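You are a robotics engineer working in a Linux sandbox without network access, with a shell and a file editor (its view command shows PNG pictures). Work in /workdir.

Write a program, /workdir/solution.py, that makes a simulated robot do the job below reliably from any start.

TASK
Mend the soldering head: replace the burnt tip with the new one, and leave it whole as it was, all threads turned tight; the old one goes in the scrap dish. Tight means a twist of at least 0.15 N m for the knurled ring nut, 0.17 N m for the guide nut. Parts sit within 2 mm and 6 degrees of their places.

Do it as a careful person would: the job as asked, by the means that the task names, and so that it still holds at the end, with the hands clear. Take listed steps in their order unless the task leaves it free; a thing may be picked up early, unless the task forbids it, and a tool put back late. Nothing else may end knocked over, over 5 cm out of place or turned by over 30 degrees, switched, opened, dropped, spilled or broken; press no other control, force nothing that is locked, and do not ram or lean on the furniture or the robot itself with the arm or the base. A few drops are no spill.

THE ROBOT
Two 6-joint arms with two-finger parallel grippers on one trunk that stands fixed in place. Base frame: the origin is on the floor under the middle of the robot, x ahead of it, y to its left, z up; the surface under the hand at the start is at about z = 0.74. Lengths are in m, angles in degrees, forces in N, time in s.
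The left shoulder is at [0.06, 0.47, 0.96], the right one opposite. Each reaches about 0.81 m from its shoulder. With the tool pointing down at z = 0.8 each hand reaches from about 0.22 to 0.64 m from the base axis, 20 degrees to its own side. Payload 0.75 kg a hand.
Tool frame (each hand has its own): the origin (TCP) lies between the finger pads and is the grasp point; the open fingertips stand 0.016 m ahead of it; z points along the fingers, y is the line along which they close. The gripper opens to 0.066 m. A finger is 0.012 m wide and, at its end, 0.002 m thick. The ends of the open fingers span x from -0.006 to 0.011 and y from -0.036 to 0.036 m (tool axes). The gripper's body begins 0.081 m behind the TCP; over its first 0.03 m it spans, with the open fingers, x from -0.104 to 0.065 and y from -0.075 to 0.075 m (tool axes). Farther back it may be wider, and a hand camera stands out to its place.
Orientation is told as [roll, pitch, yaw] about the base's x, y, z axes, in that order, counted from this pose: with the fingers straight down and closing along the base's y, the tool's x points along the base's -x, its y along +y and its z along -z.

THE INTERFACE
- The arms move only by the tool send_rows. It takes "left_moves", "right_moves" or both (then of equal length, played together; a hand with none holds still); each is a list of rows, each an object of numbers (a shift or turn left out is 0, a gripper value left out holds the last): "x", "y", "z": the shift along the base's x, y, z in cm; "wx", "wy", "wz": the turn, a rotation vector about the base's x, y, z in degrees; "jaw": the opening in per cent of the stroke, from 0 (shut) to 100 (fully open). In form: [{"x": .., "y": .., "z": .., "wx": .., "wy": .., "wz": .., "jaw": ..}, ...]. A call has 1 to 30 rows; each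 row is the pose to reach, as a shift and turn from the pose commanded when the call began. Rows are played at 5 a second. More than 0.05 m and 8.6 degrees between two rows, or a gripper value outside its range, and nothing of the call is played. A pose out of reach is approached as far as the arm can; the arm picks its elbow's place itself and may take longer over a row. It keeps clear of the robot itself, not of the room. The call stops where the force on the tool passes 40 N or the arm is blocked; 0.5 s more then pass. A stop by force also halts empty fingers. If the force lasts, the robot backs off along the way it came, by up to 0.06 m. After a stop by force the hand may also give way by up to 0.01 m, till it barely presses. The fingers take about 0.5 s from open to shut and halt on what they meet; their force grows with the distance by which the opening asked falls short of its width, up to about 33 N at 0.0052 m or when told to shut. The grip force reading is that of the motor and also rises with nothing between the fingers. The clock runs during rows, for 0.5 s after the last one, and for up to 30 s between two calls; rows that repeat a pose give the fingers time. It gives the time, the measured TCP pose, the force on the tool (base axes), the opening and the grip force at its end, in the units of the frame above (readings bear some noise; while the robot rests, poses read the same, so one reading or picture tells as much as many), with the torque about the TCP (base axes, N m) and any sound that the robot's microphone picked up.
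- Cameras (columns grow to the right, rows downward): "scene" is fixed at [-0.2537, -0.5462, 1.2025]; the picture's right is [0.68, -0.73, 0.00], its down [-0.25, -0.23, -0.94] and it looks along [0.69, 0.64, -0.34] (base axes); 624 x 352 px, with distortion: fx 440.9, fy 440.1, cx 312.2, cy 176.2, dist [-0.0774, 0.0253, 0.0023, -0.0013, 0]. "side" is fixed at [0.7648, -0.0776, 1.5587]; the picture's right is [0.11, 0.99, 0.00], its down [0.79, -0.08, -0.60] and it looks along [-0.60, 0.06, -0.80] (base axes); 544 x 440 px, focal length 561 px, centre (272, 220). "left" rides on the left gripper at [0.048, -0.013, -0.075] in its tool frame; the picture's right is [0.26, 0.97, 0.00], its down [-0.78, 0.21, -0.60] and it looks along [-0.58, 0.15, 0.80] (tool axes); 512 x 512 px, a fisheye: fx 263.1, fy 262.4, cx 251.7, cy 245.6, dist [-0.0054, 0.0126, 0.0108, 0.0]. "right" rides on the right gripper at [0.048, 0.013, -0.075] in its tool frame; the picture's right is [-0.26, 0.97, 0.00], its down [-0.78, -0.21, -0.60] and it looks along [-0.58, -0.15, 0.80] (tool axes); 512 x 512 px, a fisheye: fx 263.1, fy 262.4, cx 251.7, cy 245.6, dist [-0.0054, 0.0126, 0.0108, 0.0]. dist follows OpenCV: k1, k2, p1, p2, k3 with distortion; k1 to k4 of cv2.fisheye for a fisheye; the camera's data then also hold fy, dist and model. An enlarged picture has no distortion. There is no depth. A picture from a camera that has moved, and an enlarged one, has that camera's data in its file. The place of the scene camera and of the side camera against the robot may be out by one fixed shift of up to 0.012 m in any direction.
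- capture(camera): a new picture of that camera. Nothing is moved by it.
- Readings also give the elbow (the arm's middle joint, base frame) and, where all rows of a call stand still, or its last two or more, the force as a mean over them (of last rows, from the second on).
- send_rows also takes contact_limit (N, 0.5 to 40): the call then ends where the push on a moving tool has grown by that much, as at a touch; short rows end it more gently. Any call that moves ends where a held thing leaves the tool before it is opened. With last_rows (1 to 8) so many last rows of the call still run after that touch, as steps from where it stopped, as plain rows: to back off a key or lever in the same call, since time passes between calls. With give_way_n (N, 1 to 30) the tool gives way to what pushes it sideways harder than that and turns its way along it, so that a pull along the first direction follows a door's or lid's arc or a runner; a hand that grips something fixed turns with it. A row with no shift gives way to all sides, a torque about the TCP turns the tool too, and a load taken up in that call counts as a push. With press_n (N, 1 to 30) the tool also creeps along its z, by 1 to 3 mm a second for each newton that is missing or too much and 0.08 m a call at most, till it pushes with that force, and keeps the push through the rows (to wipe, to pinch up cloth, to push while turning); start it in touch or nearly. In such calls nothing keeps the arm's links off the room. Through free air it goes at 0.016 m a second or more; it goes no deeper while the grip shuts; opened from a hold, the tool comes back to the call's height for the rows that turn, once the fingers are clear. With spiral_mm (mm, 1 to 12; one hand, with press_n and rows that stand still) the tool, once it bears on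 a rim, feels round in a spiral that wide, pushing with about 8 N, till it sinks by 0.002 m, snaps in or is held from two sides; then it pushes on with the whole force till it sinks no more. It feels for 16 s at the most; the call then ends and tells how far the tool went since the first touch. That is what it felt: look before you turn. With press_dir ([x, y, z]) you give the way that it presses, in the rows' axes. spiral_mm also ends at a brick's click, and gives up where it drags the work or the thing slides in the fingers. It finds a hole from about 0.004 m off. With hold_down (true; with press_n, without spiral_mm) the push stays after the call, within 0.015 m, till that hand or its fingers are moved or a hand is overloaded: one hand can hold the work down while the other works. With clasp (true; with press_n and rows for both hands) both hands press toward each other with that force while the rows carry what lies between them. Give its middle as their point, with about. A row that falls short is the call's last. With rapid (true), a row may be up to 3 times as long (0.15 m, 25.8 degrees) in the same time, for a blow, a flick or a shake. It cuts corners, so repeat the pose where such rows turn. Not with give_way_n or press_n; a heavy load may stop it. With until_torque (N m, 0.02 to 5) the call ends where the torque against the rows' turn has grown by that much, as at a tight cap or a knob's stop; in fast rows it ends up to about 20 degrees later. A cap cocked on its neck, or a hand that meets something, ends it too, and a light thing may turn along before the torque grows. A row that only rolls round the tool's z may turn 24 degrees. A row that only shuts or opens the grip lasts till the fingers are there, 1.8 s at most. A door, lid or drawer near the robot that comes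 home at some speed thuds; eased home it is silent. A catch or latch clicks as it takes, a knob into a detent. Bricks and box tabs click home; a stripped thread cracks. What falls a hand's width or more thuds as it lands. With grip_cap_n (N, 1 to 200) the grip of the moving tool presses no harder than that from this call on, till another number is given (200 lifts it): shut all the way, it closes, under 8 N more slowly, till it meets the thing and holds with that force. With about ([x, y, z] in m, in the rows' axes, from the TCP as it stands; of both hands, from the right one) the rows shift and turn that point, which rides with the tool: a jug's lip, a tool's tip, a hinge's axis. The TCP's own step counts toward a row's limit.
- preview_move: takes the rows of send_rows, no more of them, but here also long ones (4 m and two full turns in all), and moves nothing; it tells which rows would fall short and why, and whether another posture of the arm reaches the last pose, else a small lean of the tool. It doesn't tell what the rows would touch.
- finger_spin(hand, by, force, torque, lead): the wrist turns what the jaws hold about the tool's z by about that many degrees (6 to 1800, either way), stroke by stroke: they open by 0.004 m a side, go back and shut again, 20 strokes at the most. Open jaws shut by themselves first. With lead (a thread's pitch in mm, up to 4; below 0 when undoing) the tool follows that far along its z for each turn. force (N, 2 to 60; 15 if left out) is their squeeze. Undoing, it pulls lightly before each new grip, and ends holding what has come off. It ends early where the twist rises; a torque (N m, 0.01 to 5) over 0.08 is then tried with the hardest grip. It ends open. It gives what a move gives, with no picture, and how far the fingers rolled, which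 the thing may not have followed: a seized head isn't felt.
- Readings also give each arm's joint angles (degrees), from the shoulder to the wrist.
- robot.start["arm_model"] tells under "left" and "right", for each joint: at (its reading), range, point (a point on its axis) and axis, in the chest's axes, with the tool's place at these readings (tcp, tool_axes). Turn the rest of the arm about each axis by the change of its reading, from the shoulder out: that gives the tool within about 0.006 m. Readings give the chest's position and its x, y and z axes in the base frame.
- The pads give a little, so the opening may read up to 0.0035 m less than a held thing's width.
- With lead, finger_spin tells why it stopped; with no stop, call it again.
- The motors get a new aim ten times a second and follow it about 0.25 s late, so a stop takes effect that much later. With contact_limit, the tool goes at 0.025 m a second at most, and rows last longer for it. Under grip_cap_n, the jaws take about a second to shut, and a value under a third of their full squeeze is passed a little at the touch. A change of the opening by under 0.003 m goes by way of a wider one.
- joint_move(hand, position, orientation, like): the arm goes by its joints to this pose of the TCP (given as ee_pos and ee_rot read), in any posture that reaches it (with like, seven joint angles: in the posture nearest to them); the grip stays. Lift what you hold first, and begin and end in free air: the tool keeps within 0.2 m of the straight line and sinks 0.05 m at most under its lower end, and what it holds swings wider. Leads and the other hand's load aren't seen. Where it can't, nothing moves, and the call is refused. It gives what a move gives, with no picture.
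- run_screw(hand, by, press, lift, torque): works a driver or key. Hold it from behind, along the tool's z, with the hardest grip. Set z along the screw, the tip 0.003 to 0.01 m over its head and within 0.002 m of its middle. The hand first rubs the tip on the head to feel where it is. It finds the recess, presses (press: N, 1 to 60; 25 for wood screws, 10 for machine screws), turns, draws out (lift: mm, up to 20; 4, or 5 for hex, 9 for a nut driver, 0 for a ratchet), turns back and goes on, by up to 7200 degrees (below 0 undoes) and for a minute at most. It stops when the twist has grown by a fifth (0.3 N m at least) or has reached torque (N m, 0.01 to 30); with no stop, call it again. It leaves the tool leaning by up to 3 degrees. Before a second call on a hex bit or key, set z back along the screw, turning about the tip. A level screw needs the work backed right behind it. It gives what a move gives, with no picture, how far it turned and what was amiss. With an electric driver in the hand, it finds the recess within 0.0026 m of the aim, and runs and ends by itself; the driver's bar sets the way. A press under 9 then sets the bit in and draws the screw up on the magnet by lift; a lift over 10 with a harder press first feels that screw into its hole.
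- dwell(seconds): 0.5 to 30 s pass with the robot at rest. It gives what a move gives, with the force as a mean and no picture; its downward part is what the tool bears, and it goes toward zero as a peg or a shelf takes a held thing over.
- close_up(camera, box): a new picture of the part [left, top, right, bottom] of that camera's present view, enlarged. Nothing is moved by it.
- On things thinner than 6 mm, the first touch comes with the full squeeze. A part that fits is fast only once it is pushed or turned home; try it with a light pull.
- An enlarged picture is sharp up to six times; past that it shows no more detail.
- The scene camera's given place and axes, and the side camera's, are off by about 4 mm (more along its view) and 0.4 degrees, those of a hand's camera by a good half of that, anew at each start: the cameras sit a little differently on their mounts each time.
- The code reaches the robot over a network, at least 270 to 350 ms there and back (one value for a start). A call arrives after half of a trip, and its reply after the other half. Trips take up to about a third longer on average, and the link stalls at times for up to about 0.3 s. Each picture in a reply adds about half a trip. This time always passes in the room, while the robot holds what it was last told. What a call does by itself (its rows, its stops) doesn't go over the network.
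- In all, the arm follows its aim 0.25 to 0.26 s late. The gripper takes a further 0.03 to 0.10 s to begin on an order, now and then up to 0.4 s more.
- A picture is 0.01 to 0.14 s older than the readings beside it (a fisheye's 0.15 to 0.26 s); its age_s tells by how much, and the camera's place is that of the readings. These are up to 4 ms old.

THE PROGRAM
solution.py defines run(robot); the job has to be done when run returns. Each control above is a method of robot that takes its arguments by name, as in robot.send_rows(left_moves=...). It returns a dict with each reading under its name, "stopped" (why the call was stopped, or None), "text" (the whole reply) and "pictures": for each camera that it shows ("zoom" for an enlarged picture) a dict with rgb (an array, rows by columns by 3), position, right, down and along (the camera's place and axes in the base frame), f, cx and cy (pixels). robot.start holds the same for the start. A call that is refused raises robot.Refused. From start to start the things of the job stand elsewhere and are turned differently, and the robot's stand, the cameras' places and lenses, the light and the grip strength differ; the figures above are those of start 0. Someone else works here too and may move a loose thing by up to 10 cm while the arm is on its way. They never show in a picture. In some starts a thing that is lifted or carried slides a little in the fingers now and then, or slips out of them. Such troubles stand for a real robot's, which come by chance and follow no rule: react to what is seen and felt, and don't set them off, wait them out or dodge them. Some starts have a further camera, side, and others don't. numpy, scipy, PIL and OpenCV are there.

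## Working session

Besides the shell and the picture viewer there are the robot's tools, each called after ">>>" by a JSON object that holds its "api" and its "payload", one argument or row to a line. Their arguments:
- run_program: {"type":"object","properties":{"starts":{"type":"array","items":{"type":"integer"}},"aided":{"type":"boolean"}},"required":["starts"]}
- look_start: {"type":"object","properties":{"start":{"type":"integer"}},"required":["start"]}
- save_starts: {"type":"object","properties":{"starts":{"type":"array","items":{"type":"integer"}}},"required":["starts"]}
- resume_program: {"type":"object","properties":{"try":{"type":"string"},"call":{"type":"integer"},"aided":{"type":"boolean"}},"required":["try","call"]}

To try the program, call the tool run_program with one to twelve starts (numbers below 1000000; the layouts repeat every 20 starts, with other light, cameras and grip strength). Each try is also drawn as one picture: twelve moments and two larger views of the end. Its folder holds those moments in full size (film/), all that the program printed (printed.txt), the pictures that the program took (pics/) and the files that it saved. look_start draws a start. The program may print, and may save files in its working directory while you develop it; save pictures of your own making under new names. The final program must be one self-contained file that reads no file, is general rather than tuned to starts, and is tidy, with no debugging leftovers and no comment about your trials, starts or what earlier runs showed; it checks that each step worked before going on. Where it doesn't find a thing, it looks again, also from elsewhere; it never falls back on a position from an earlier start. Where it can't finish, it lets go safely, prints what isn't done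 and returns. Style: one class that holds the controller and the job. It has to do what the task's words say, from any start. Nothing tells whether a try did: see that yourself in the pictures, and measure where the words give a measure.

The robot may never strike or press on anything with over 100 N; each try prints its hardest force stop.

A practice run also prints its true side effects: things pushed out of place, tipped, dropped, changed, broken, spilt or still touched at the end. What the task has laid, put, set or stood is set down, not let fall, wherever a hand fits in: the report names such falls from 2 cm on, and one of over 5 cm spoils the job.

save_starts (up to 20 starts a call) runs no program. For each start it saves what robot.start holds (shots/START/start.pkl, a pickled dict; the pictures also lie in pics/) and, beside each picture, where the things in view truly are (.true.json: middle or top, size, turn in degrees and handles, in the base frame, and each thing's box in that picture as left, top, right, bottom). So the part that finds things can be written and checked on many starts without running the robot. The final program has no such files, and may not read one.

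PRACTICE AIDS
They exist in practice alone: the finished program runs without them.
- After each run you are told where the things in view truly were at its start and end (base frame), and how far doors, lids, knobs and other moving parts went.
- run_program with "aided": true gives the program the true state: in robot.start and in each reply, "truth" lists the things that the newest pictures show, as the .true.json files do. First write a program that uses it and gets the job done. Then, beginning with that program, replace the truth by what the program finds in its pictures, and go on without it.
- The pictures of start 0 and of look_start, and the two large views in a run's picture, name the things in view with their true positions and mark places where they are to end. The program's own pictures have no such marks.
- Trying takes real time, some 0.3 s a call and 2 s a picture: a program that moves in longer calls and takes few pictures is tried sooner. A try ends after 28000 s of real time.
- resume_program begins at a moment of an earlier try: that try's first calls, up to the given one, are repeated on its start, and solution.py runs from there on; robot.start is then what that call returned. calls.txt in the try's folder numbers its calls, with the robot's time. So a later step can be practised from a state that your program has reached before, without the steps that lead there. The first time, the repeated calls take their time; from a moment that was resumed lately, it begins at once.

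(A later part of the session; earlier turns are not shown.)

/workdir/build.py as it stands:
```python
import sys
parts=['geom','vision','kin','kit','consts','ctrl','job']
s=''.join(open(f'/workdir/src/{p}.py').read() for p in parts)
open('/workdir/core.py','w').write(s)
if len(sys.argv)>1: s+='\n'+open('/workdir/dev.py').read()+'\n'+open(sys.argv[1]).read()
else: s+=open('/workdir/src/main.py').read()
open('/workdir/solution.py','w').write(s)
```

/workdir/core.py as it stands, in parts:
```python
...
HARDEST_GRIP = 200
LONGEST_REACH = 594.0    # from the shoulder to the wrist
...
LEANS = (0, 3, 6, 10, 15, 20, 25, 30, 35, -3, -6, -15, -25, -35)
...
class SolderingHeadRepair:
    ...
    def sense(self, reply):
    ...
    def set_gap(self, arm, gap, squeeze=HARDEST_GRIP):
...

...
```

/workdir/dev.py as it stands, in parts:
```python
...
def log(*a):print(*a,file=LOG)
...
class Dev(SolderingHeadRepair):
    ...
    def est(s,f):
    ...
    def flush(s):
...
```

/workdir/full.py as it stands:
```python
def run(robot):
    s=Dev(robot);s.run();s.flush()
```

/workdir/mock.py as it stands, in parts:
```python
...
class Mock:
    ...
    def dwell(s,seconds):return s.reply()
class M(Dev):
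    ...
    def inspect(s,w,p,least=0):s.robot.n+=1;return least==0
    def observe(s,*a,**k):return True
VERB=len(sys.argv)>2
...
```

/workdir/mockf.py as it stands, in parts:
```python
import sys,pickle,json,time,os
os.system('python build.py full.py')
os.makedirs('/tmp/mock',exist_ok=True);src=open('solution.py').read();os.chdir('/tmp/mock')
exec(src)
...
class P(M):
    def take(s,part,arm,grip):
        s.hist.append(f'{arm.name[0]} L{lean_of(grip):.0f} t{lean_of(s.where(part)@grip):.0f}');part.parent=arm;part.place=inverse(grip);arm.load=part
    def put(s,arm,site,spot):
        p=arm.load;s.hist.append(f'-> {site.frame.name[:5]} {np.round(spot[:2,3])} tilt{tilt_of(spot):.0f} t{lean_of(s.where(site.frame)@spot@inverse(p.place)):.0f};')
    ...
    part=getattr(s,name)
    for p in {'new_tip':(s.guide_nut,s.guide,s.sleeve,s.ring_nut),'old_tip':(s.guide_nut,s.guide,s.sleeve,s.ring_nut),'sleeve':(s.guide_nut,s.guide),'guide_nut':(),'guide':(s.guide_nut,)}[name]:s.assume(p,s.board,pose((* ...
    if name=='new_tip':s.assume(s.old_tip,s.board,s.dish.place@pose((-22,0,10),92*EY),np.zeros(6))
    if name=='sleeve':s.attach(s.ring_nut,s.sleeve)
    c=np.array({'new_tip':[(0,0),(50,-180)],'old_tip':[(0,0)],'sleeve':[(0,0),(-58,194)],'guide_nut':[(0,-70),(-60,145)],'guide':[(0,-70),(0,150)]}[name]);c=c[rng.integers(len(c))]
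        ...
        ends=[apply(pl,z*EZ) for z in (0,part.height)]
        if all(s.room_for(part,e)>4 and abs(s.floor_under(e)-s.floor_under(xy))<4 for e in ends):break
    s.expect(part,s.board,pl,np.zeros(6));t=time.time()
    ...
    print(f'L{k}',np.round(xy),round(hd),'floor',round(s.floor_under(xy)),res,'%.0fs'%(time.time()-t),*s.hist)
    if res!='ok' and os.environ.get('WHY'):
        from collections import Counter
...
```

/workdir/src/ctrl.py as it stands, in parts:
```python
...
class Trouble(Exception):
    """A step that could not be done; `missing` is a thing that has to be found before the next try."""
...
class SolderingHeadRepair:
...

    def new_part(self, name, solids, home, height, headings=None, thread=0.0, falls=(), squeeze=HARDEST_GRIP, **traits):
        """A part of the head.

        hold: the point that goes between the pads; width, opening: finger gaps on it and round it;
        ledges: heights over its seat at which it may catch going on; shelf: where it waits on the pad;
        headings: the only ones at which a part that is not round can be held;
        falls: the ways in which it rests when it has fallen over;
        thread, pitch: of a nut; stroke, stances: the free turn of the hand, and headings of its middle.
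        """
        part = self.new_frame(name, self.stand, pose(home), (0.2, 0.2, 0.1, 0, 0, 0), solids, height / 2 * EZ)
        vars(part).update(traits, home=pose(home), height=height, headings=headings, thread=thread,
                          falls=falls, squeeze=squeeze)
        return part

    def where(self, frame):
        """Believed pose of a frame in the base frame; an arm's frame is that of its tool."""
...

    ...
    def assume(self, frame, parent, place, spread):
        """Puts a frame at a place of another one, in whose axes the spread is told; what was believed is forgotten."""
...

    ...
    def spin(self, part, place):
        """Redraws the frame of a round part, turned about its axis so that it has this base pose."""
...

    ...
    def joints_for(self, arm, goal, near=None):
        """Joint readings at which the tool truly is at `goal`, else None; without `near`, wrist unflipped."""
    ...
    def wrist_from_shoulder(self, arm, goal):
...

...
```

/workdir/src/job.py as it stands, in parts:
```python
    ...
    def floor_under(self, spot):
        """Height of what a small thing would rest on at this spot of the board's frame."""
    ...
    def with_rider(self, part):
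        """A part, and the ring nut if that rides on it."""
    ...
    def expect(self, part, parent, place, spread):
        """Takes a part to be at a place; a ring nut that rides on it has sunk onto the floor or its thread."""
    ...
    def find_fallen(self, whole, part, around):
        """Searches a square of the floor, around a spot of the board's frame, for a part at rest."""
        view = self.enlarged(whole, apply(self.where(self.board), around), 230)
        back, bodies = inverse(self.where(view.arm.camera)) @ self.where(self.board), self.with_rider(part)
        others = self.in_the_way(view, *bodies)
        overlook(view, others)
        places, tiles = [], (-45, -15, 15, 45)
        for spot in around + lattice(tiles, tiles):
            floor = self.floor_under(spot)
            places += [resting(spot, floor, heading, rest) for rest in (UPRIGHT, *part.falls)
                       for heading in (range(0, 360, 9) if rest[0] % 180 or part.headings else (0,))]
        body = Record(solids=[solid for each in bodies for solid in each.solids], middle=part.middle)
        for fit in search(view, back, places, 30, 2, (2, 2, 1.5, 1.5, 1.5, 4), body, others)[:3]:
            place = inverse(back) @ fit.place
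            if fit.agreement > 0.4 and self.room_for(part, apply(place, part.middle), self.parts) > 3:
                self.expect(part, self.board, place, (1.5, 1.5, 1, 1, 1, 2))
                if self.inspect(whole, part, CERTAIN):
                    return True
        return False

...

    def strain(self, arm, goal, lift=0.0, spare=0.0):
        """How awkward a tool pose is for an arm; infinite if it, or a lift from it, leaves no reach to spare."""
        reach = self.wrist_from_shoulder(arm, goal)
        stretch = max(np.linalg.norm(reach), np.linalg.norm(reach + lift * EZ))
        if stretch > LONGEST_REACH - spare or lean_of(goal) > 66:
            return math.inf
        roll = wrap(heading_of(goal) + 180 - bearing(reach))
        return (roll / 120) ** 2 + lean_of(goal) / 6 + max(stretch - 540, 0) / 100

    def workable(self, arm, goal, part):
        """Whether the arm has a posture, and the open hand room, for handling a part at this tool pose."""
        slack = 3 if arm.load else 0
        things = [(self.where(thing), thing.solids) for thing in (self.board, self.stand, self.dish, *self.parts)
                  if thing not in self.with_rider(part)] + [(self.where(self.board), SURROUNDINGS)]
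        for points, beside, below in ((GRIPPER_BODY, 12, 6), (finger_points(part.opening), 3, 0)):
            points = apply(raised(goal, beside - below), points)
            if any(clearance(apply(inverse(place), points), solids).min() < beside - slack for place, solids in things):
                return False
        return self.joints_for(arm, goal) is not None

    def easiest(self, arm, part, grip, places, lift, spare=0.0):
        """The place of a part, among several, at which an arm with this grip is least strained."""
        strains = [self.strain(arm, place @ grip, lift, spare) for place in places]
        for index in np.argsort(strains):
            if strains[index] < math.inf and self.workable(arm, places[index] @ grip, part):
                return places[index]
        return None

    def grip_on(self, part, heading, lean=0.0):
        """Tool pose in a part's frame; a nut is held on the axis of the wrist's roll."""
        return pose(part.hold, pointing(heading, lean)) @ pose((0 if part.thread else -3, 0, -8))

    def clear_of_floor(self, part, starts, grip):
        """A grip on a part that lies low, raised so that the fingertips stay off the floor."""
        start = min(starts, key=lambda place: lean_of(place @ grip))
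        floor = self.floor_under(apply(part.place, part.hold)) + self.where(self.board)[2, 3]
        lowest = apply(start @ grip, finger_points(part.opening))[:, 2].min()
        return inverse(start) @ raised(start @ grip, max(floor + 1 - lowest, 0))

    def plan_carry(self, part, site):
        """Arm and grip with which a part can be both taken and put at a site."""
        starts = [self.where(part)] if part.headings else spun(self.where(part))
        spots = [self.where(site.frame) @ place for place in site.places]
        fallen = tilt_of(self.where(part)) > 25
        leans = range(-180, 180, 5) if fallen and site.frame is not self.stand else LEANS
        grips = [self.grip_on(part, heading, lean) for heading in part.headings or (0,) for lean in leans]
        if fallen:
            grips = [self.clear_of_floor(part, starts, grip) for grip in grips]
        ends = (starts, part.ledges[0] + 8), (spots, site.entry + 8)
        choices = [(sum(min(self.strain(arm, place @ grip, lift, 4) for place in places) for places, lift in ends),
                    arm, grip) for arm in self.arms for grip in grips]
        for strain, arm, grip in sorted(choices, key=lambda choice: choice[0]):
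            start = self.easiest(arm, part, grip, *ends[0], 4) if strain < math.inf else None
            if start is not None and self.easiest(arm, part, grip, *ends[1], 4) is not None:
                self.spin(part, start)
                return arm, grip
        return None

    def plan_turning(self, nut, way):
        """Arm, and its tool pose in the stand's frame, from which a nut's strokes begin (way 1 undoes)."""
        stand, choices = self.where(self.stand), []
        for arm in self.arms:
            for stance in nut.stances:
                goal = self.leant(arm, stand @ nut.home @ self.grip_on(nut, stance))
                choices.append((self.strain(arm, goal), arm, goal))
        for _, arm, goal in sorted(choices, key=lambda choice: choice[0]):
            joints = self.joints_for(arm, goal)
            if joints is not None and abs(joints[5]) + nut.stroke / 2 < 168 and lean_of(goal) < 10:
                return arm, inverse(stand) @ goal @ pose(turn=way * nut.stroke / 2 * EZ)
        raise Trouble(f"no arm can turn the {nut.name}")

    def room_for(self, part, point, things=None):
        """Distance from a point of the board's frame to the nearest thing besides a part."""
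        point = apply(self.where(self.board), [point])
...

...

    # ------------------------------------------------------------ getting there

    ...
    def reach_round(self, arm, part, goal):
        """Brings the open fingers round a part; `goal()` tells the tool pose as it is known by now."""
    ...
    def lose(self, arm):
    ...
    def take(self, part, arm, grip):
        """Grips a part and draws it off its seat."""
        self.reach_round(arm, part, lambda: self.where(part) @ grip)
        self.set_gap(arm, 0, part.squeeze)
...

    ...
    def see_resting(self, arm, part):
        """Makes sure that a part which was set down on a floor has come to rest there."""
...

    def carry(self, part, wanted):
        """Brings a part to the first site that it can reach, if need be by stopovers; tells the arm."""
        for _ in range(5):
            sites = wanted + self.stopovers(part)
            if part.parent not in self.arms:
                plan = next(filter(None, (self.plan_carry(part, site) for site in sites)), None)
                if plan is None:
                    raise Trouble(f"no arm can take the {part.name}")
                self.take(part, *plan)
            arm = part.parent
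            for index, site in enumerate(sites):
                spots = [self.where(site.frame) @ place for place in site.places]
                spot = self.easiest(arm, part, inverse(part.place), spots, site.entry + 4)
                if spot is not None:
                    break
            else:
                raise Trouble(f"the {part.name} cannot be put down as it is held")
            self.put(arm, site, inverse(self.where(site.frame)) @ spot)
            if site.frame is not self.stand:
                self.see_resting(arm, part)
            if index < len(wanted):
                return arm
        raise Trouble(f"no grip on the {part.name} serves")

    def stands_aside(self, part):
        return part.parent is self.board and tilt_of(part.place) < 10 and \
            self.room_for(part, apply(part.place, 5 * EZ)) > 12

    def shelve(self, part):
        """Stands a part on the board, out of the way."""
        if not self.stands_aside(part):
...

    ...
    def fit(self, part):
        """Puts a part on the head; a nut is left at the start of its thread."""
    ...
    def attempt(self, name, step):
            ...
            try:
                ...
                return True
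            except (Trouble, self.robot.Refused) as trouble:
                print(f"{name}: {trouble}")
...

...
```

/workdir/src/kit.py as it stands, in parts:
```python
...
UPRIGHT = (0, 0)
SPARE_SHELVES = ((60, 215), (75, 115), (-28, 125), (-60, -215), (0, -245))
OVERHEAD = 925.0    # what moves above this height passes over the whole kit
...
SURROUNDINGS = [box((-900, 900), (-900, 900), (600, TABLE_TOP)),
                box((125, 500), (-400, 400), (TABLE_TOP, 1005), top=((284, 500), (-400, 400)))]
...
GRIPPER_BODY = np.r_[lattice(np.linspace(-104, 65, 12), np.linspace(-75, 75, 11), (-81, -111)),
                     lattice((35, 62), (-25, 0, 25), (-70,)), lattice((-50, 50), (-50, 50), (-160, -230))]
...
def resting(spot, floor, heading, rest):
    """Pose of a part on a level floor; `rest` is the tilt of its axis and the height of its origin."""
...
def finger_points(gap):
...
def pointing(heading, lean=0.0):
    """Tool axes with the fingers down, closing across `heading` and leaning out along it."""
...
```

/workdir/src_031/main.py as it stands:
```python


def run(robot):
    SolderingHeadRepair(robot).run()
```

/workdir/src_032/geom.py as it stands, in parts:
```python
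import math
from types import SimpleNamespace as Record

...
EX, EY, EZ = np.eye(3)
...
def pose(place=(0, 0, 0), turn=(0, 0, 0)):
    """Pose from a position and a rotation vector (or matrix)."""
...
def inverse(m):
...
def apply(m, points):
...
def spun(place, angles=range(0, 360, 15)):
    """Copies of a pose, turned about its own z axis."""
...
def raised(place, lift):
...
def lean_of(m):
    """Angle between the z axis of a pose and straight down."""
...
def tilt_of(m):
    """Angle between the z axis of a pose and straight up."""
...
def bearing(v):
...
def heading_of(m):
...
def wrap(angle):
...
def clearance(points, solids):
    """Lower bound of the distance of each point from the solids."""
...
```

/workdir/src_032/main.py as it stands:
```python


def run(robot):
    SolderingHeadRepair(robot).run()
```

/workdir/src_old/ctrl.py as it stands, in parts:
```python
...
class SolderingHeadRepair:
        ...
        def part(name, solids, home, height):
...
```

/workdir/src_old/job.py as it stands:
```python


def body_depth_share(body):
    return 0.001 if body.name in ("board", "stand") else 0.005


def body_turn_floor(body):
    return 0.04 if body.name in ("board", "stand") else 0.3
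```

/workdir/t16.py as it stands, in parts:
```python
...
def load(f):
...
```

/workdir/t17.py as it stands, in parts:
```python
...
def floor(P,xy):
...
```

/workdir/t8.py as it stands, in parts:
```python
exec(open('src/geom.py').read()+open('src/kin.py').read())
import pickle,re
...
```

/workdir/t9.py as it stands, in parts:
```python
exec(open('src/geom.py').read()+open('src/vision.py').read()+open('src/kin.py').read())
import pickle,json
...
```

```bash
cd /workdir && python - <<'E'
def sub(path,a,b,cnt=1):
    s=open(path).read();assert a in s,(path,a);open(path,'w').write(s.replace(a,b,cnt))
def cut(path,a,b,new):
    s=open(path).read();i=s.index(a);j=s.index(b,i);open(path,'w').write(s[:i]+new+s[j:])
J='src/job.py';V='src/vision.py';C='src/ctrl.py';K='src/kit.py'
cut(J,"    def strain(self","    def plan_turning",'''    def strain(self, arm, goal, lift=0.0, spare=0.0):
        """How awkward a tool pose is for an arm; infinite if it, or a lift from it, leaves no reach to spare."""
        if lean_of(goal) > 66 or abs(goal[2, 1]) > 0.56:
            return math.inf
        reach = self.wrist_from_shoulder(arm, goal)
        stretch = max(np.linalg.norm(reach), np.linalg.norm(reach + lift * EZ))
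        if stretch > LONGEST_REACH - spare:
            return math.inf
        roll = wrap(heading_of(goal) + 180 - bearing(reach))
        return (roll / 120) ** 2 + lean_of(goal) / 6 + 10 * abs(goal[2, 1]) + max(stretch - 540, 0) / 100

    def crowding(self, goal, part):
        """How short of room the open hand is, handling a part at this tool pose: 0 is roomy, 1 just fits."""
        things = [(self.where(thing), thing.solids) for thing in (self.board, self.stand, self.dish, *self.parts)
                  if thing not in self.with_rider(part)] + [(self.where(self.board), SURROUNDINGS)]
        worst = 0.0
        for points, beside, below, leeway in ((GRIPPER_BODY, 12, 6, 5), (finger_points(part.opening), 3, 0, 2.4)):
            points = apply(raised(goal, beside - below), points)
            least = min(clearance(apply(inverse(place), points), solids).min() for place, solids in things)
            worst = max(worst, (beside - least) / leeway)
        return worst

    def off_floor(self, goal, part):
        """A tool pose, raised if need be so that the fingertips, shut on a part, stay just off the floor."""
        tips = apply(inverse(self.where(self.board)) @ goal, finger_points(part.width + 2))
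        return raised(goal, max(self.floor_under(tips[tips[:, 2].argmin()]) + 0.5 - tips[:, 2].min(), 0))

    def easiest(self, arm, part, grip, places, lift):
        """Least cost, and the place among several that has it, of handling a part with this arm and grip."""
        spare, fits = (0, 1.4) if arm.load else (4, 1.0)
        strains, best = [self.strain(arm, place @ grip, lift, spare) for place in places], (math.inf, None)
        for index in np.argsort(strains):
            if strains[index] >= best[0]:
                break
            goal = self.off_floor(places[index] @ grip, part)
            crowding = self.crowding(goal, part) if goal[2, 3] < (places[index] @ grip)[2, 3] + 9 else math.inf
            cost = strains[index] + 12 * crowding
            if crowding < fits and cost < best[0] and self.joints_for(arm, goal) is not None:
                best = cost, places[index]
        return best

    def grip_on(self, part, heading, lean=0.0, lower=0.0):
        """Tool pose in a part's frame; a nut is held on the axis of the wrist's roll."""
        return pose(part.hold - lower * EZ, pointing(heading, lean)) @ pose((0 if part.thread else -3, 0, -8))

    def takes(self, part, place):
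        """The ways to take a part that rests at a base pose."""
        if tilt_of(place) < 25:
            grips = [self.grip_on(part, heading, lean) for heading in part.headings or (0,) for lean in LEANS]
        else:
            grips = [self.grip_on(part, heading, lean, lower) for heading in part.headings or (0,)
                     for lean in range(-180, 180, 6) for lower in ((0, 14) if part.height > 50 else (0,))]
        starts = [place] if part.headings else spun(place)
        ways = [(arm, grip, *self.easiest(arm, part, grip, starts, part.ledges[0] + 8))
                for arm in self.arms for grip in grips]
        return [Record(arm=arm, grip=grip, cost=cost, start=start) for arm, grip, cost, start in ways if cost < math.inf]

    def best_take(self, part, takes, site):
        """The best of the ways to take a part with which it can also be put at a site, else None."""
        spots, best = [self.where(site.frame) @ place for place in site.places], (math.inf, None)
        for take in sorted(takes, key=lambda take: take.cost):
            if take.cost < best[0]:
                cost = take.cost + self.easiest(take.arm, part, take.grip, spots, site.entry + 8)[0]
                best = (cost, take) if cost < best[0] else best
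        return best[1]

''')
cut(J,"    def room_for(","    # ------------------------------------------------------------ getting there",'''    def room_for(self, part, points, things):
        """Distance from points of the board's frame to the nearest of some things, a part itself aside."""
        points = apply(self.where(self.board), points)
        return min(clearance(apply(inverse(self.where(thing)), points), thing.solids).min()
                   for thing in things if thing not in self.with_rider(part))

    def room_aside(self, part, place):
        """How far the axis of a part, at a place of the board's frame, is from the loose things."""
        axis = apply(place, np.linspace(5, part.height, 4)[:, None] * EZ)
        return self.room_for(part, axis, (self.stand, self.dish, *self.parts))

    def shelves(self, part, rest=UPRIGHT, heading=0):
        """Sites on the board, a part's own first, that are free for it to be set down at."""
        sites = []
        for spot in dict.fromkeys((part.shelf, *SPARE_SHELVES)):
            place = resting(spot, self.floor_under(spot), heading, rest)
            if rest is UPRIGHT:
                places = [place] if part.headings else spun(place)
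            else:
                places = spun(place @ pose(-part.middle), (0, 180))
            if self.room_aside(part, places[0]) > 18:
                sites.append(Record(frame=self.board, places=places, ledges=(), across=2.0, play=5,
                                    entry=9 * (len(self.with_rider(part)) - 1)))
        return sites

    def stopovers(self, part, wanted):
        """Where a part can wait for a new grip: upright, or lying so that it can be brought on from there."""
        upright = self.shelves(part)
        yield from upright
        for heading in (180, 150, 210, 120, 240, 90, 270, 60, 300) if part.falls else ():
            for site in self.shelves(part, part.falls[0], heading):
                takes = self.takes(part, self.where(self.board) @ site.places[0])
                if any(self.best_take(part, takes, onward) for onward in wanted + upright):
                    yield site

''')
cut(J,"    def carry(self","    def shelve(self",'''    def carry(self, part, wanted):
        """Brings a part to the first site that it can reach, if need be by stopovers; tells the arm."""
        for _ in range(4):
            sites = itertools.chain(wanted, self.stopovers(part, wanted))
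            if part.parent not in self.arms:
                takes = self.takes(part, self.where(part))
                take = takes and next(filter(None, (self.best_take(part, takes, site) for site in sites)), None)
                if not take:
                    raise Trouble(f"no arm can take the {part.name}")
                self.spin(part, take.start)
                self.take(part, take.arm, take.grip)
            arm = part.parent
            for index, site in enumerate(itertools.chain(wanted, self.stopovers(part, wanted))):
                spots = [self.where(site.frame) @ place for place in site.places]
                spot = self.easiest(arm, part, inverse(part.place), spots, site.entry + 4)[1]
                if spot is not None:
                    break
            else:
                raise Trouble(f"the {part.name} cannot be put down as it is held")
            self.put(arm, site, inverse(self.where(site.frame)) @ spot)
            if site.frame is not self.stand:
                self.see_resting(arm, part)
            if index < len(wanted):
                return arm
        raise Trouble(f"no grip on the {part.name} serves")

    def stands_aside(self, part):
        return part.parent is self.board and tilt_of(part.place) < 10 and self.room_aside(part, part.place) > 12

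''')
sub(J,"self.reach_round(arm, part, lambda: self.where(part) @ grip)","self.reach_round(arm, part, lambda: self.off_floor(self.where(part) @ grip, part))")
sub(J,"""            if fit.agreement > 0.4 and self.room_for(part, apply(place, part.middle), self.parts) > 3:
                self.expect(part, self.board, place, (1.5, 1.5, 1, 1, 1, 2))
""","""            axis = apply(raised(place, 2), np.linspace(4, part.height - 4, 5)[:, None] * EZ)
            if fit.agreement > 0.4 and self.room_for(part, axis, (self.board, self.stand, self.dish, *self.parts)) > 3:
                self.expect(part, self.board, place, (1.5, 1.5, 2, 3, 3, 2))
""")
sub('src/geom.py',"import math\n","import itertools\nimport math\n")
sub(C,"vars(part).update(traits, home=pose(home),","vars(part).update(traits, home=pose(home), hold=np.array(hold, float),")
sub(C,"def new_part(self, name, solids, home, height, headings=None, thread=0.0, falls=(), squeeze=HARDEST_GRIP, **traits):","def new_part(self, name, solids, home, height, hold, headings=None, thread=0.0, falls=(), squeeze=HARDEST_GRIP,\n                 **traits):")
cut('dev.py',"    def plan_carry(","    def plan_turning(",'''    def takes(s,part,place):
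        t=time.process_time();r=super().takes(part,place);log('TAKES',part.name,len(r),'%.1fs'%(time.process_time()-t));return r
    def take(s,part,arm,grip):
        g=s.where(part)@grip;log('PLAN',part.name,arm.name,'lean %.0f tool %.0f side %.0f'%(lean_of(grip),lean_of(g),57.3*g[2,1]));super().take(part,arm,grip)
    def put(s,arm,site,spot):
        log('PLAN put',site.frame.name,spot[:3,3],'tilt %.0f tool %.0f'%(tilt_of(spot),lean_of(s.where(site.frame)@spot@inverse(arm.load.place))));super().put(arm,site,spot)
''')
for f in('mock.py','mockf.py'):
    cut(f,"    def plan_carry(","    def plan_turning(",'''    def take(s,part,arm,grip):
        s.plans.append((arm.name,round(lean_of(grip))));super().take(part,arm,grip)
''')
s=open('mockf.py').read();s=s[:s.index("    if res!='ok' and os")];s=s.replace("s.room_for(part,e)>4","s.room_for(part,[e],(s.stand,s.dish,*s.parts))>4").replace("t{lean_of(s.where(part)@grip):.0f}')","t{lean_of(s.where(part)@grip):.0f} s{57.3*(s.where(part)@grip)[2,1]:.0f}')").replace("os.system('python build.py full.py')\n","")
s=s.replace("for p in {'new_tip'","s.assume(s.old_tip,s.board,s.dish.place@pose((-22,0,10),92*EY),np.zeros(6)) if name=='old_tip' else 0\n    for p in {'new_tip'").replace("    if name=='sleeve':s.attach","    if name=='old_tip':s.assume(s.ring_nut,s.sleeve,np.eye(4),np.zeros(6))\n    if name=='sleeve':s.attach")
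open('mockf.py','w').write(s)
E
python build.py full.py
(OMP_NUM_THREADS=1 timeout 550 python mockf.py new_tip 1 1 14 > /tmp/a.txt 2>&1 &) ; OMP_NUM_THREADS=1 timeout 540 python mockf.py old_tip 1 2 14 > /tmp/b.txt 2>&1; sleep 30; cut -c1-250 /tmp/a.txt /tmp/b.txt
```

```text
L16 [43. 15.] 237 floor 762 FAIL no arm can take the burnt tip 2s
L5 [-95. -83.] 73 floor 748 ok 3s r L84 t17 s-15 -> scrap [-19.  11.] tilt60 t24;
L8 [ -0. -41.] 222 floor 762 ok 2s r L60 t32 s0 -> scrap [ 16. -16.] tilt60 t0;
L17 [  8. -46.] 188 floor 762 ok 1s r L60 t32 s0 -> scrap [22.  0.] tilt60 t0;
L12 [135.  18.] 277 floor 740 FAIL no arm can take the burnt tip 1s
L0 [92. 42.] 92 floor 748 FAIL no grip on the burnt tip serves 7s l L90 t2 s0 -> board [ 90. 215.] tilt92 t2; l L66 t30 s-15 -> board [ 60. 215.] tilt0 t66; l L0 t0 s0 -> board [ 60. 215.] tilt0 t0; l L0 t0 s0 -> board [ 60. 215.] tilt0 t0;
L1 [-49.  95.] 231 floor 748 ok 2s r L60 t32 s0 -> scrap [21.  6.] tilt60 t0;
L12 [-44. -11.] 266 floor 762 ok 2s r L60 t35 s-15 -> scrap [-16.  16.] tilt60 t0;
L7 [ 41. -16.] 257 floor 762 ok 1s l L114 t26 s-15 -> scrap [-19.  11.] tilt60 t54;
L19 [-112.   17.] 268 floor 740 ok 2s r L60 t43 s-29 -> scrap [-19.  11.] tilt60 t0;
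L12 [ 11. -62.] 169 floor 762 ok 1s r L60 t32 s0 -> scrap [-16.  16.] tilt60 t0;
L0 [  36. -125.] 232 floor 748 ok 1s r L66 t26 s0 -> scrap [21. -6.] tilt60 t6;
L3 [-71. -20.] 116 floor 748 ok 2s l L78 t20 s15 -> scrap [16. 16.] tilt60 t18;
L4 [-14.  40.] 340 floor 762 FAIL no arm can take the burnt tip 1s
```

```bash
cd /workdir && cat /tmp/a.txt | cut -c1-250; ps aux | grep mockf | head -3; python - <<'E'
def sub(path,a,b,cnt=1):
    s=open(path).read();assert a in s,(path,a);open(path,'w').write(s.replace(a,b,cnt))
def cut(path,a,b,new):
    s=open(path).read();i=s.index(a);j=s.index(b,i);open(path,'w').write(s[:i]+new+s[j:])
J='src/job.py';V='src/vision.py';C='src/ctrl.py';K='src/kit.py'
cut(J,"    def stopovers(self","    # ------------------------------------------------------------ getting there",'''    def stopovers(self, part, wanted):
        """Where a part can wait for a new grip, upright or lying, so that it can be brought on from there."""
        upright = self.shelves(part)
        lying = [site for heading in (180, 140, 220, 100, 260, 60, 300) for rest in part.falls[:1]
                 for site in self.shelves(part, rest, heading)]
        for site in upright + lying:
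            takes = self.takes(part, self.where(self.board) @ site.places[0])
            if any(self.best_take(part, takes, onward) for onward in wanted):
                yield site

''')
sub(K,"SPARE_SHELVES = ((60, 215), (75, 115), (-28, 125), (-60, -215), (0, -245))","SPARE_SHELVES = ((60, 215), (-28, 125), (-70, -125), (0, -135), (-60, -215), (0, -245), (75, 115))")
E
python build.py full.py
```

```text
agent     7339  0.0  0.0   7696  3236 ?        S    04:19   0:00 timeout 550 python mockf.py new_tip 1 1 14
agent     7362  0.0  0.0   4320  2648 ?        S    04:20   0:00 grep mockf
```

```bash
cd /workdir && pkill -f mockf; (OMP_NUM_THREADS=1 timeout 400 python -u mockf.py new_tip 1 1 14 > /tmp/a.txt 2>&1 &) ; (for a in "guide_nut 0 3 6" "guide_nut 1 3 6" "guide_nut 2 3 6" "sleeve 1 3 6" "sleeve 0 3 5" "guide 0 3 5"; do echo $a; OMP_NUM_THREADS=1 timeout 150 python -u mockf.py $a; done) > /tmp/b.txt 2>&1;  cut -c1-250 /tmp/a.txt /tmp/b.txt
```

```text
L9 [  52. -150.] 119 floor 748 ok 24s r L120 t28 s-0 -> board [ -47. -144.] tilt92 t28; r L54 t38 s0 -> stand [0. 0.] tilt0 t54;
L9 [  23. -147.] 48 floor 748 ok 24s r L120 t31 s15 -> board [ -47. -144.] tilt92 t28; r L54 t38 s0 -> stand [0. 0.] tilt0 t54;
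L7 [-43. -14.] 270 floor 762 ok 2s l L60 t35 s15 -> stand [0. 0.] tilt0 t60;
L1 [-61. -21.] 221 floor 748 ok 2s r L54 t38 s0 -> stand [0. 0.] tilt0 t54;
L15 [  24. -167.] 290 floor 748 FAIL no arm can take the new tip 1s
L19 [   5. -139.] 9 floor 748 ok 8s l L102 t18 s15 -> board [105. 115.] tilt92 t10; l L66 t26 s0 -> stand [0. 0.] tilt0 t66;
L9 [  75. -154.] 64 floor 748 ok 22s r L120 t28 s0 -> board [ -47. -144.] tilt92 t28; r L54 t38 s0 -> stand [0. 0.] tilt0 t54;
L11 [-124.   -8.] 137 floor 740 ok 2s l L60 t35 s15 -> stand [0. 0.] tilt0 t60;
guide_nut 0 3 6
L16 [-141.  -47.] 210 floor 740 ok 0s l L0 t0 s0 -> stand [  0. -70.] tilt0 t0;
L0 [ -12. -181.] 58 floor 748 ok 0s r L0 t0 s0 -> stand [  0. -70.] tilt0 t0;
L13 [123. 157.] 186 floor 740 ok 1s l L20 t20 s0 -> stand [  0. -70.] tilt0 t20;
L8 [ -37. -128.] 344 floor 748 ok 1s l L15 t15 s0 -> stand [  0. -70.] tilt0 t15;
L15 [106. -85.] 11 floor 748 ok 1s l L6 t6 s0 -> stand [  0. -70.] tilt0 t6;
L5 [-109.  129.] 335 floor 748 ok 0s l L0 t0 s0 -> stand [  0. -70.] tilt0 t0;
guide_nut 1 3 6
L16 [-141.  -47.] 210 floor 740 ok 1s l L48 t42 s-0 -> stand [  0. -70.] tilt0 t48;
L0 [ -12. -181.] 58 floor 748 ok 10s l L90 t30 s29 -> board [-53. 145.] tilt90 t0; l L66 t24 s0 -> stand [  0. -70.] tilt0 t66;
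L13 [-75. 108.] 266 floor 748 ok 1s l L66 t28 s15 -> stand [  0. -70.] tilt0 t66;
L15 [-33. 132.] 251 floor 751 ok 1s l L60 t41 s29 -> stand [  0. -70.] tilt0 t60;
L17 [  55. -119.] 238 floor 748 ok 1s r L54 t36 s0 -> stand [  0. -70.] tilt0 t54;
L10 [-28. 150.] 107 floor 751 ok 1s l L66 t24 s0 -> stand [  0. -70.] tilt0 t66;
guide_nut 2 3 6
L16 [-141.  -47.] 210 floor 740 ok 5s l L138 t42 s-0 -> board [-53. 145.] tilt90 t48; l L66 t24 s0 -> stand [  0. -70.] tilt0 t66;
L0 [ -12. -181.] 58 floor 748 ok 9s l L138 t42 s-0 -> board [-53. 145.] tilt90 t48; l L66 t24 s0 -> stand [  0. -70.] tilt0 t66;
L13 [123. 157.] 186 floor 740 FAIL no arm can take the guide nut 1s
L8 [ -37. -128.] 344 floor 748 ok 11s l L138 t42 s0 -> board [-53. 145.] tilt90 t48; l L66 t24 s0 -> stand [  0. -70.] tilt0 t66;
L15 [106. -85.] 11 floor 748 FAIL no arm can take the guide nut 28s
L5 [-109.  129.] 335 floor 748 ok 4s l L138 t42 s0 -> board [-53. 145.] tilt90 t48; l L66 t24 s0 -> stand [  0. -70.] tilt0 t66;
sleeve 1 3 6
L16 [-141.   23.] 210 floor 740 ok 1s l L54 t40 s0 -> stand [0. 0.] tilt0 t54;
L0 [-48. 183.] 141 floor 751 ok 7s l L96 t2 s0 -> board [-40. 194.] tilt94 t2; l L66 t28 s0 -> stand [0. 0.] tilt0 t66;
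L17 [-73. 157.] 266 floor 751 ok 7s l L96 t15 s-15 -> board [-40. 194.] tilt94 t2; l L60 t37 s15 -> stand [0. 0.] tilt0 t60;
L15 [-31. 181.] 251 floor 751 FAIL no arm can take the sleeve 1s
L17 [-53. -92.] 237 floor 748 ok 1s l L66 t32 s15 -> stand [0. 0.] tilt0 t66;
L0 [-82. 135.] 273 floor 751 ok 1s r L66 t32 s-15 -> stand [0. 0.] tilt0 t66;
sleeve 0 3 5
L16 [-141.   23.] 210 floor 740 ok 0s l L0 t0 s0 -> stand [0. 0.] tilt0 t0;
L0 [ -12. -111.] 58 floor 748 ok 1s r L15 t15 s0 -> stand [0. 0.] tilt0 t15;
L13 [125. 206.] 186 floor 740 ok 1s l L6 t6 s0 -> stand [0. 0.] tilt0 t6;
L8 [ 30. 106.] 278 floor 748 ok 0s l L0 t0 s0 -> stand [0. 0.] tilt0 t0;
L9 [  37. -156.] 260 floor 748 ok 0s r L30 t30 s0 -> stand [0. 0.] tilt0 t30;
guide 0 3 5
L16 [-141.  -47.] 210 floor 740 ok 0s l L0 t0 s0 -> stand [  0. -70.] tilt0 t0;
L0 [ -12. -181.] 58 floor 748 ok 0s r L0 t0 s0 -> stand [  0. -70.] tilt0 t0;
L13 [183. 162.] 186 floor 740 FAIL no arm can take the wire guide 0s
L8 [ -37. -128.] 344 floor 748 ok 0s r L25 t25 s0 -> stand [  0. -70.] tilt0 t25;
L15 [106. -85.] 11 floor 748 ok 0s l L3 t3 s0 -> stand [  0. -70.] tilt0 t3;
```

```bash
cd /workdir && cat > chaos.py <<'E'
class Chaos(Dev):
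    P=dict(lift=0.12,hover=0.22,high=0.05);MOST=4
    def __init__(s,robot):
        super().__init__(robot);s.rng=np.random.default_rng(int(abs(robot.start['left_ee_pos'][0]*1e4+robot.start['right_ee_pos'][1]*1e7))+SEED);s.drops=0
    def maybe(s,arm,phase):
        if arm.load and s.drops<s.MOST and s.rng.random()<s.P[phase]:
            s.drops+=1;p=arm.load;log('DROP',s.robot.n,p.name,phase,s.est(p));print('DROP',p.name,phase);arm.load=None
            s.set_gap(arm,min(p.width+14,40));s.sense(s.robot.dwell(seconds=1));arm.load=p;s.lose(arm)
    def take(s,part,arm,grip):super().take(part,arm,grip);s.maybe(arm,'lift')
    def line_up(s,arm,goal,site):s.maybe(arm,'hover');super().line_up(arm,goal,site)
    def sweep(s,arm,goal):super().sweep(arm,goal);s.maybe(arm,'high')
SEED=1
def run(robot):
    s=Chaos(robot);s.run();s.flush()
E
cat /tmp/a.txt | tail -5 | cut -c1-250; pkill -f mockf; (OMP_NUM_THREADS=1 python -u mock.py "[0,1,2,3,4,5,6]" v > /tmp/a.txt 2>&1 &); sleep 3; OMP_NUM_THREADS=1 python -u mock.py "[7,8,9,11,12,13,18]" v > /tmp/b.txt 2>&1; sleep 5; grep -hv "screw\|tighten\|find the\|hand away" /tmp/a.txt /tmp/b.txt | cut -c1-150 | sed 's/  */ /g' | awk '{ if ($0 ~ /calls/) {sub(/calls [0-9]+/,""); print} else print}' | head -130
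```

```text
L6 [  87. -113.] 196 floor 748 ok 1s l L60 t35 s15 -> stand [0. 0.] tilt0 t60;
L17 [-83.  96.] 92 floor 748 ok 1s l L66 t26 s0 -> stand [0. 0.] tilt0 t66;
L6 [-69.  32.] 113 floor 748 ok 1s l L66 t30 s-15 -> stand [0. 0.] tilt0 t66;
L14 [ 16. -64.] 145 floor 762 FAIL no arm can take the new tip 1s
L14 [-58. -50.] 141 floor 748 ok 2s l L66 t30 s15 -> stand [0. 0.] tilt0 t66;
L 0 [0.35, 0.04] [0.375, -0.234, 0.758] 52.0
 take off the guide nut  clear 3.3 guide nut@54 [('left', 3)] [ 60. 50. 119. 1. 92. 10.] 1s
 take off the wire guide  clear 2.6 board@75 [('left', 0)] [ 59. 50. 119. 1. 97. 48.] 1s
 take off the sleeve and the ring nut  clear 0.7 burnt tip@119 [('left', 0)] [ 56. 40. 124. 0. 90. 94.] 1s
Traceback (most recent call last):
 File "/workdir/mock.py", line 73, in <module>
 r=Mock(k);s=M(r);r.job=s;s.T=truth(k);print('L',k,s.T['burnt tip']['centre'][:2],s.T['scrap dish']['centre'],s.T['scrap dish']['yaw']);s.run();pri
 ~~~~~^^
 File "<string>", line 1598, in run
 File "/workdir/mock.py", line 49, in attempt
 s.now=name;s.robot.r.turn=0;s.least=(99,'');s.maxq=np.zeros(6);n=s.robot.n;s.plans=[];t=time.process_time();ok=super().attempt(name,step)
 ~~~~~~~~~~~~~~~^^^^^^^^^^^
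 File "<string>", line 1657, in attempt
 File "<string>", line 1568, in attempt
 File "<string>", line 1654, in logged
 File "<string>", line 1550, in <lambda>
 File "<string>", line 1420, in scrap
 File "<string>", line 1381, in carry
 File "<string>", line 1708, in put
 File "<string>", line 1339, in put
 File "<string>", line 1297, in look_at
 File "<string>", line 918, in in_the_way
AttributeError: 'NoneType' object has no attribute 'arm'
L 7 [0.4, 0.19] [0.434, -0.064, 0.758] 10.0
 take off the guide nut  clear 3.0 wire guide@40 [('left', 0)] [ 46. 31. 129. 0. 82. 79.] 1s
 take off the wire guide  clear 2.6 board@74 [('left', 0)] [ 45. 30. 129. 0. 80. 71.] 1s
 take off the sleeve and the ring nut  clear 1.0 burnt tip@117 [('left', 0)] [ 40. 26. 132. 0. 80. 80.] 1s
Traceback (most recent call last):
 File "/workdir/mock.py", line 73, in <module>
 r=Mock(k);s=M(r);r.job=s;s.T=truth(k);print('L',k,s.T['burnt tip']['centre'][:2],s.T['scrap dish']['centre'],s.T['scrap dish']['yaw']);s.run();pri
 ~~~~~^^
 File "<string>", line 1598, in run
 File "/workdir/mock.py", line 49, in attempt
 s.now=name;s.robot.r.turn=0;s.least=(99,'');s.maxq=np.zeros(6);n=s.robot.n;s.plans=[];t=time.process_time();ok=super().attempt(name,step)
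 ~~~~~~~~~~~~~~~^^^^^^^^^^^
 File "<string>", line 1657, in attempt
 File "<string>", line 1568, in attempt
 File "<string>", line 1654, in logged
 File "<string>", line 1550, in <lambda>
 File "<string>", line 1420, in scrap
 File "<string>", line 1381, in carry
 File "<string>", line 1708, in put
 File "<string>", line 1339, in put
 File "<string>", line 1297, in look_at
 File "<string>", line 918, in in_the_way
AttributeError: 'NoneType' object has no attribute 'arm'
```

```bash
cd /workdir && sed -i 's/    def observe(s,\*a,\*\*k):return True/    def observe(s,*a,**k):return True\n    def look_at(s,arm,site):return s.look(arm)/' mock.py && sed -i 's/except (Trouble, self.robot.Refused) as trouble/except (Trouble, self.robot.Refused, np.linalg.LinAlgError) as trouble/' src/job.py && (OMP_NUM_THREADS=1 python -u mock.py "[0,1,2,3,4,5,6]" > /tmp/a.txt 2>&1 &); sleep 3; OMP_NUM_THREADS=1 python -u mock.py "[7,8,9,11,12,13,18]" > /tmp/b.txt 2>&1; sleep 8; cat /tmp/a.txt /tmp/b.txt | cut -c1-150 | sed 's/  */ /g' | head -130
```

```text
L 0 [0.35, 0.04] [0.375, -0.234, 0.758] 52.0
 scrap the burnt tip calls 23 clear 1.6 stand@143 [('right', 35)] [ 60. 42. 123. 10. 102. 24.] 1s
 fit the new tip calls 23 clear 1.6 stand@176 [('right', 6)] [60. 51. 93. 10. 98. 24.] 1s
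The head is whole again with its new tip.
 calls 352 t 658
L 1 [0.4, 0.04] [0.435, -0.218, 0.758] 25.0
 scrap the burnt tip calls 23 clear 1.7 stand@144 [('right', 30)] [ 56. 38. 114. 50. 90. 99.] 1s
 fit the new tip calls 23 clear 1.4 stand@176 [('right', 15)] [ 56. 49. 110. 45. 82. 96.] 1s
The head is whole again with its new tip.
 calls 352 t 664
L 2 [0.35, 0.09] [0.33, -0.123, 0.758] 86.0
 scrap the burnt tip calls 22 clear 2.0 stand@142 [('left', 15)] [ 70. 50. 130. 59. 103. 73.] 1s
 fit the new tip calls 24 clear 1.6 stand@175 [('right', 20)] [70. 49. 97. 50. 90. 64.] 1s
The head is whole again with its new tip.
 calls 353 t 654
L 3 [0.35, 0.24] [0.409, -0.041, 0.758] 127.0
 scrap the burnt tip calls 22 clear 1.7 stand@141 [('left', 35)] [ 56. 49. 143. 3. 114. 6.] 1s
 fit the new tip calls 23 clear 1.6 stand@174 [('left', 0)] [ 56. 48. 111. 2. 95. 7.] 1s
The head is whole again with its new tip.
 calls 352 t 652
L 4 [0.4, 0.09] [0.456, -0.182, 0.758] 94.0
 scrap the burnt tip calls 23 clear 1.6 stand@142 [('right', 35)] [ 58. 54. 121. 20. 107. 52.] 1s
 fit the new tip calls 23 clear 1.6 stand@175 [('right', 25)] [ 59. 52. 92. 19. 103. 51.] 1s
The head is whole again with its new tip.
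 calls 353 t 657
L 5 [0.4, 0.09] [0.371, -0.079, 0.758] 75.0
 scrap the burnt tip calls 23 clear 1.6 stand@142 [('right', 35)] [ 58. 45. 121. 33. 90. 94.] 1s
 fit the new tip calls 23 clear 1.3 stand@175 [('right', 25)] [59. 52. 93. 31. 71. 92.] 1s
The head is whole again with its new tip.
 calls 353 t 661
L 6 [0.4, 0.19] [0.355, 0.005, 0.758] -90.0
 scrap the burnt tip calls 22 clear 1.6 stand@142 [('left', 25)] [ 61. 40. 131. 48. 111. 60.] 1s
 fit the new tip calls 23 clear 1.5 stand@174 [('left', 6)] [ 61. 61. 101. 35. 85. 48.] 1s
The head is whole again with its new tip.
 calls 352 t 651
L 7 [0.4, 0.19] [0.434, -0.064, 0.758] 10.0
 scrap the burnt tip calls 22 clear 1.9 stand@141 [('left', 15)] [ 61. 51. 131. 60. 101. 77.] 1s
 fit the new tip calls 23 clear 1.6 stand@174 [('left', 6)] [61. 61. 99. 52. 85. 69.] 1s
The head is whole again with its new tip.
 calls 352 t 651
L 8 [0.35, 0.14] [0.4, -0.138, 0.758] 88.0
 scrap the burnt tip calls 22 clear 2.0 stand@141 [('left', 15)] [ 60. 57. 136. 4. 100. 5.] 1s
 fit the new tip calls 23 clear 1.5 stand@174 [('left', 10)] [ 60. 60. 103. 3. 82. 5.] 1s
The head is whole again with its new tip.
 calls 351 t 648
L 9 [0.4, 0.09] [0.365, -0.137, 0.758] 38.0
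 scrap the burnt tip calls 23 clear 1.6 stand@142 [('right', 35)] [ 58. 53. 121. 9. 113. 22.] 1s
 fit the new tip calls 23 clear 1.3 stand@175 [('right', 25)] [ 59. 52. 93. 9. 109. 21.] 1s
The head is whole again with its new tip.
 calls 353 t 656
L 11 [0.45, 0.09] [0.405, -0.095, 0.758] -90.0
 scrap the burnt tip calls 22 clear 1.7 stand@141 [('left', 25)] [ 62. 54. 111. 26. 86. 95.] 1s
 fit the new tip calls 24 clear 1.7 stand@175 [('right', 35)] [62. 52. 91. 18. 90. 29.] 1s
The head is whole again with its new tip.
 calls 354 t 662
L 12 [0.4, 0.09] [0.355, -0.095, 0.758] -90.0
 scrap the burnt tip calls 22 clear 2.0 stand@141 [('left', 15)] [ 68. 48. 121. 67. 98. 82.] 1s
 fit the new tip calls 24 clear 1.5 stand@175 [('right', 25)] [68. 52. 92. 56. 90. 71.] 1s
The head is whole again with its new tip.
 calls 353 t 658
L 13 [0.4, 0.09] [0.365, -0.113, 0.758] -164.0
 scrap the burnt tip calls 23 clear 1.6 stand@142 [('right', 35)] [ 58. 52. 121. 17. 108. 43.] 1s
 fit the new tip calls 23 clear 1.5 stand@175 [('right', 25)] [ 59. 52. 93. 16. 104. 42.] 1s
The head is whole again with its new tip.
 calls 353 t 657
L 18 [0.35, 0.14] [0.368, -0.134, 0.758] 68.0
 scrap the burnt tip calls 22 clear 2.0 stand@141 [('left', 15)] [ 58. 56. 136. 49. 100. 64.] 1s
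 fit the new tip calls 23 clear 1.5 stand@174 [('left', 10)] [ 58. 59. 103. 43. 82. 58.] 1s
The head is whole again with its new tip.
 calls 351 t 649
```

```bash
cd /workdir && python build.py chaos.py && rm -rf src_032 && cp -r src src_033
```

```text
(no output)
```

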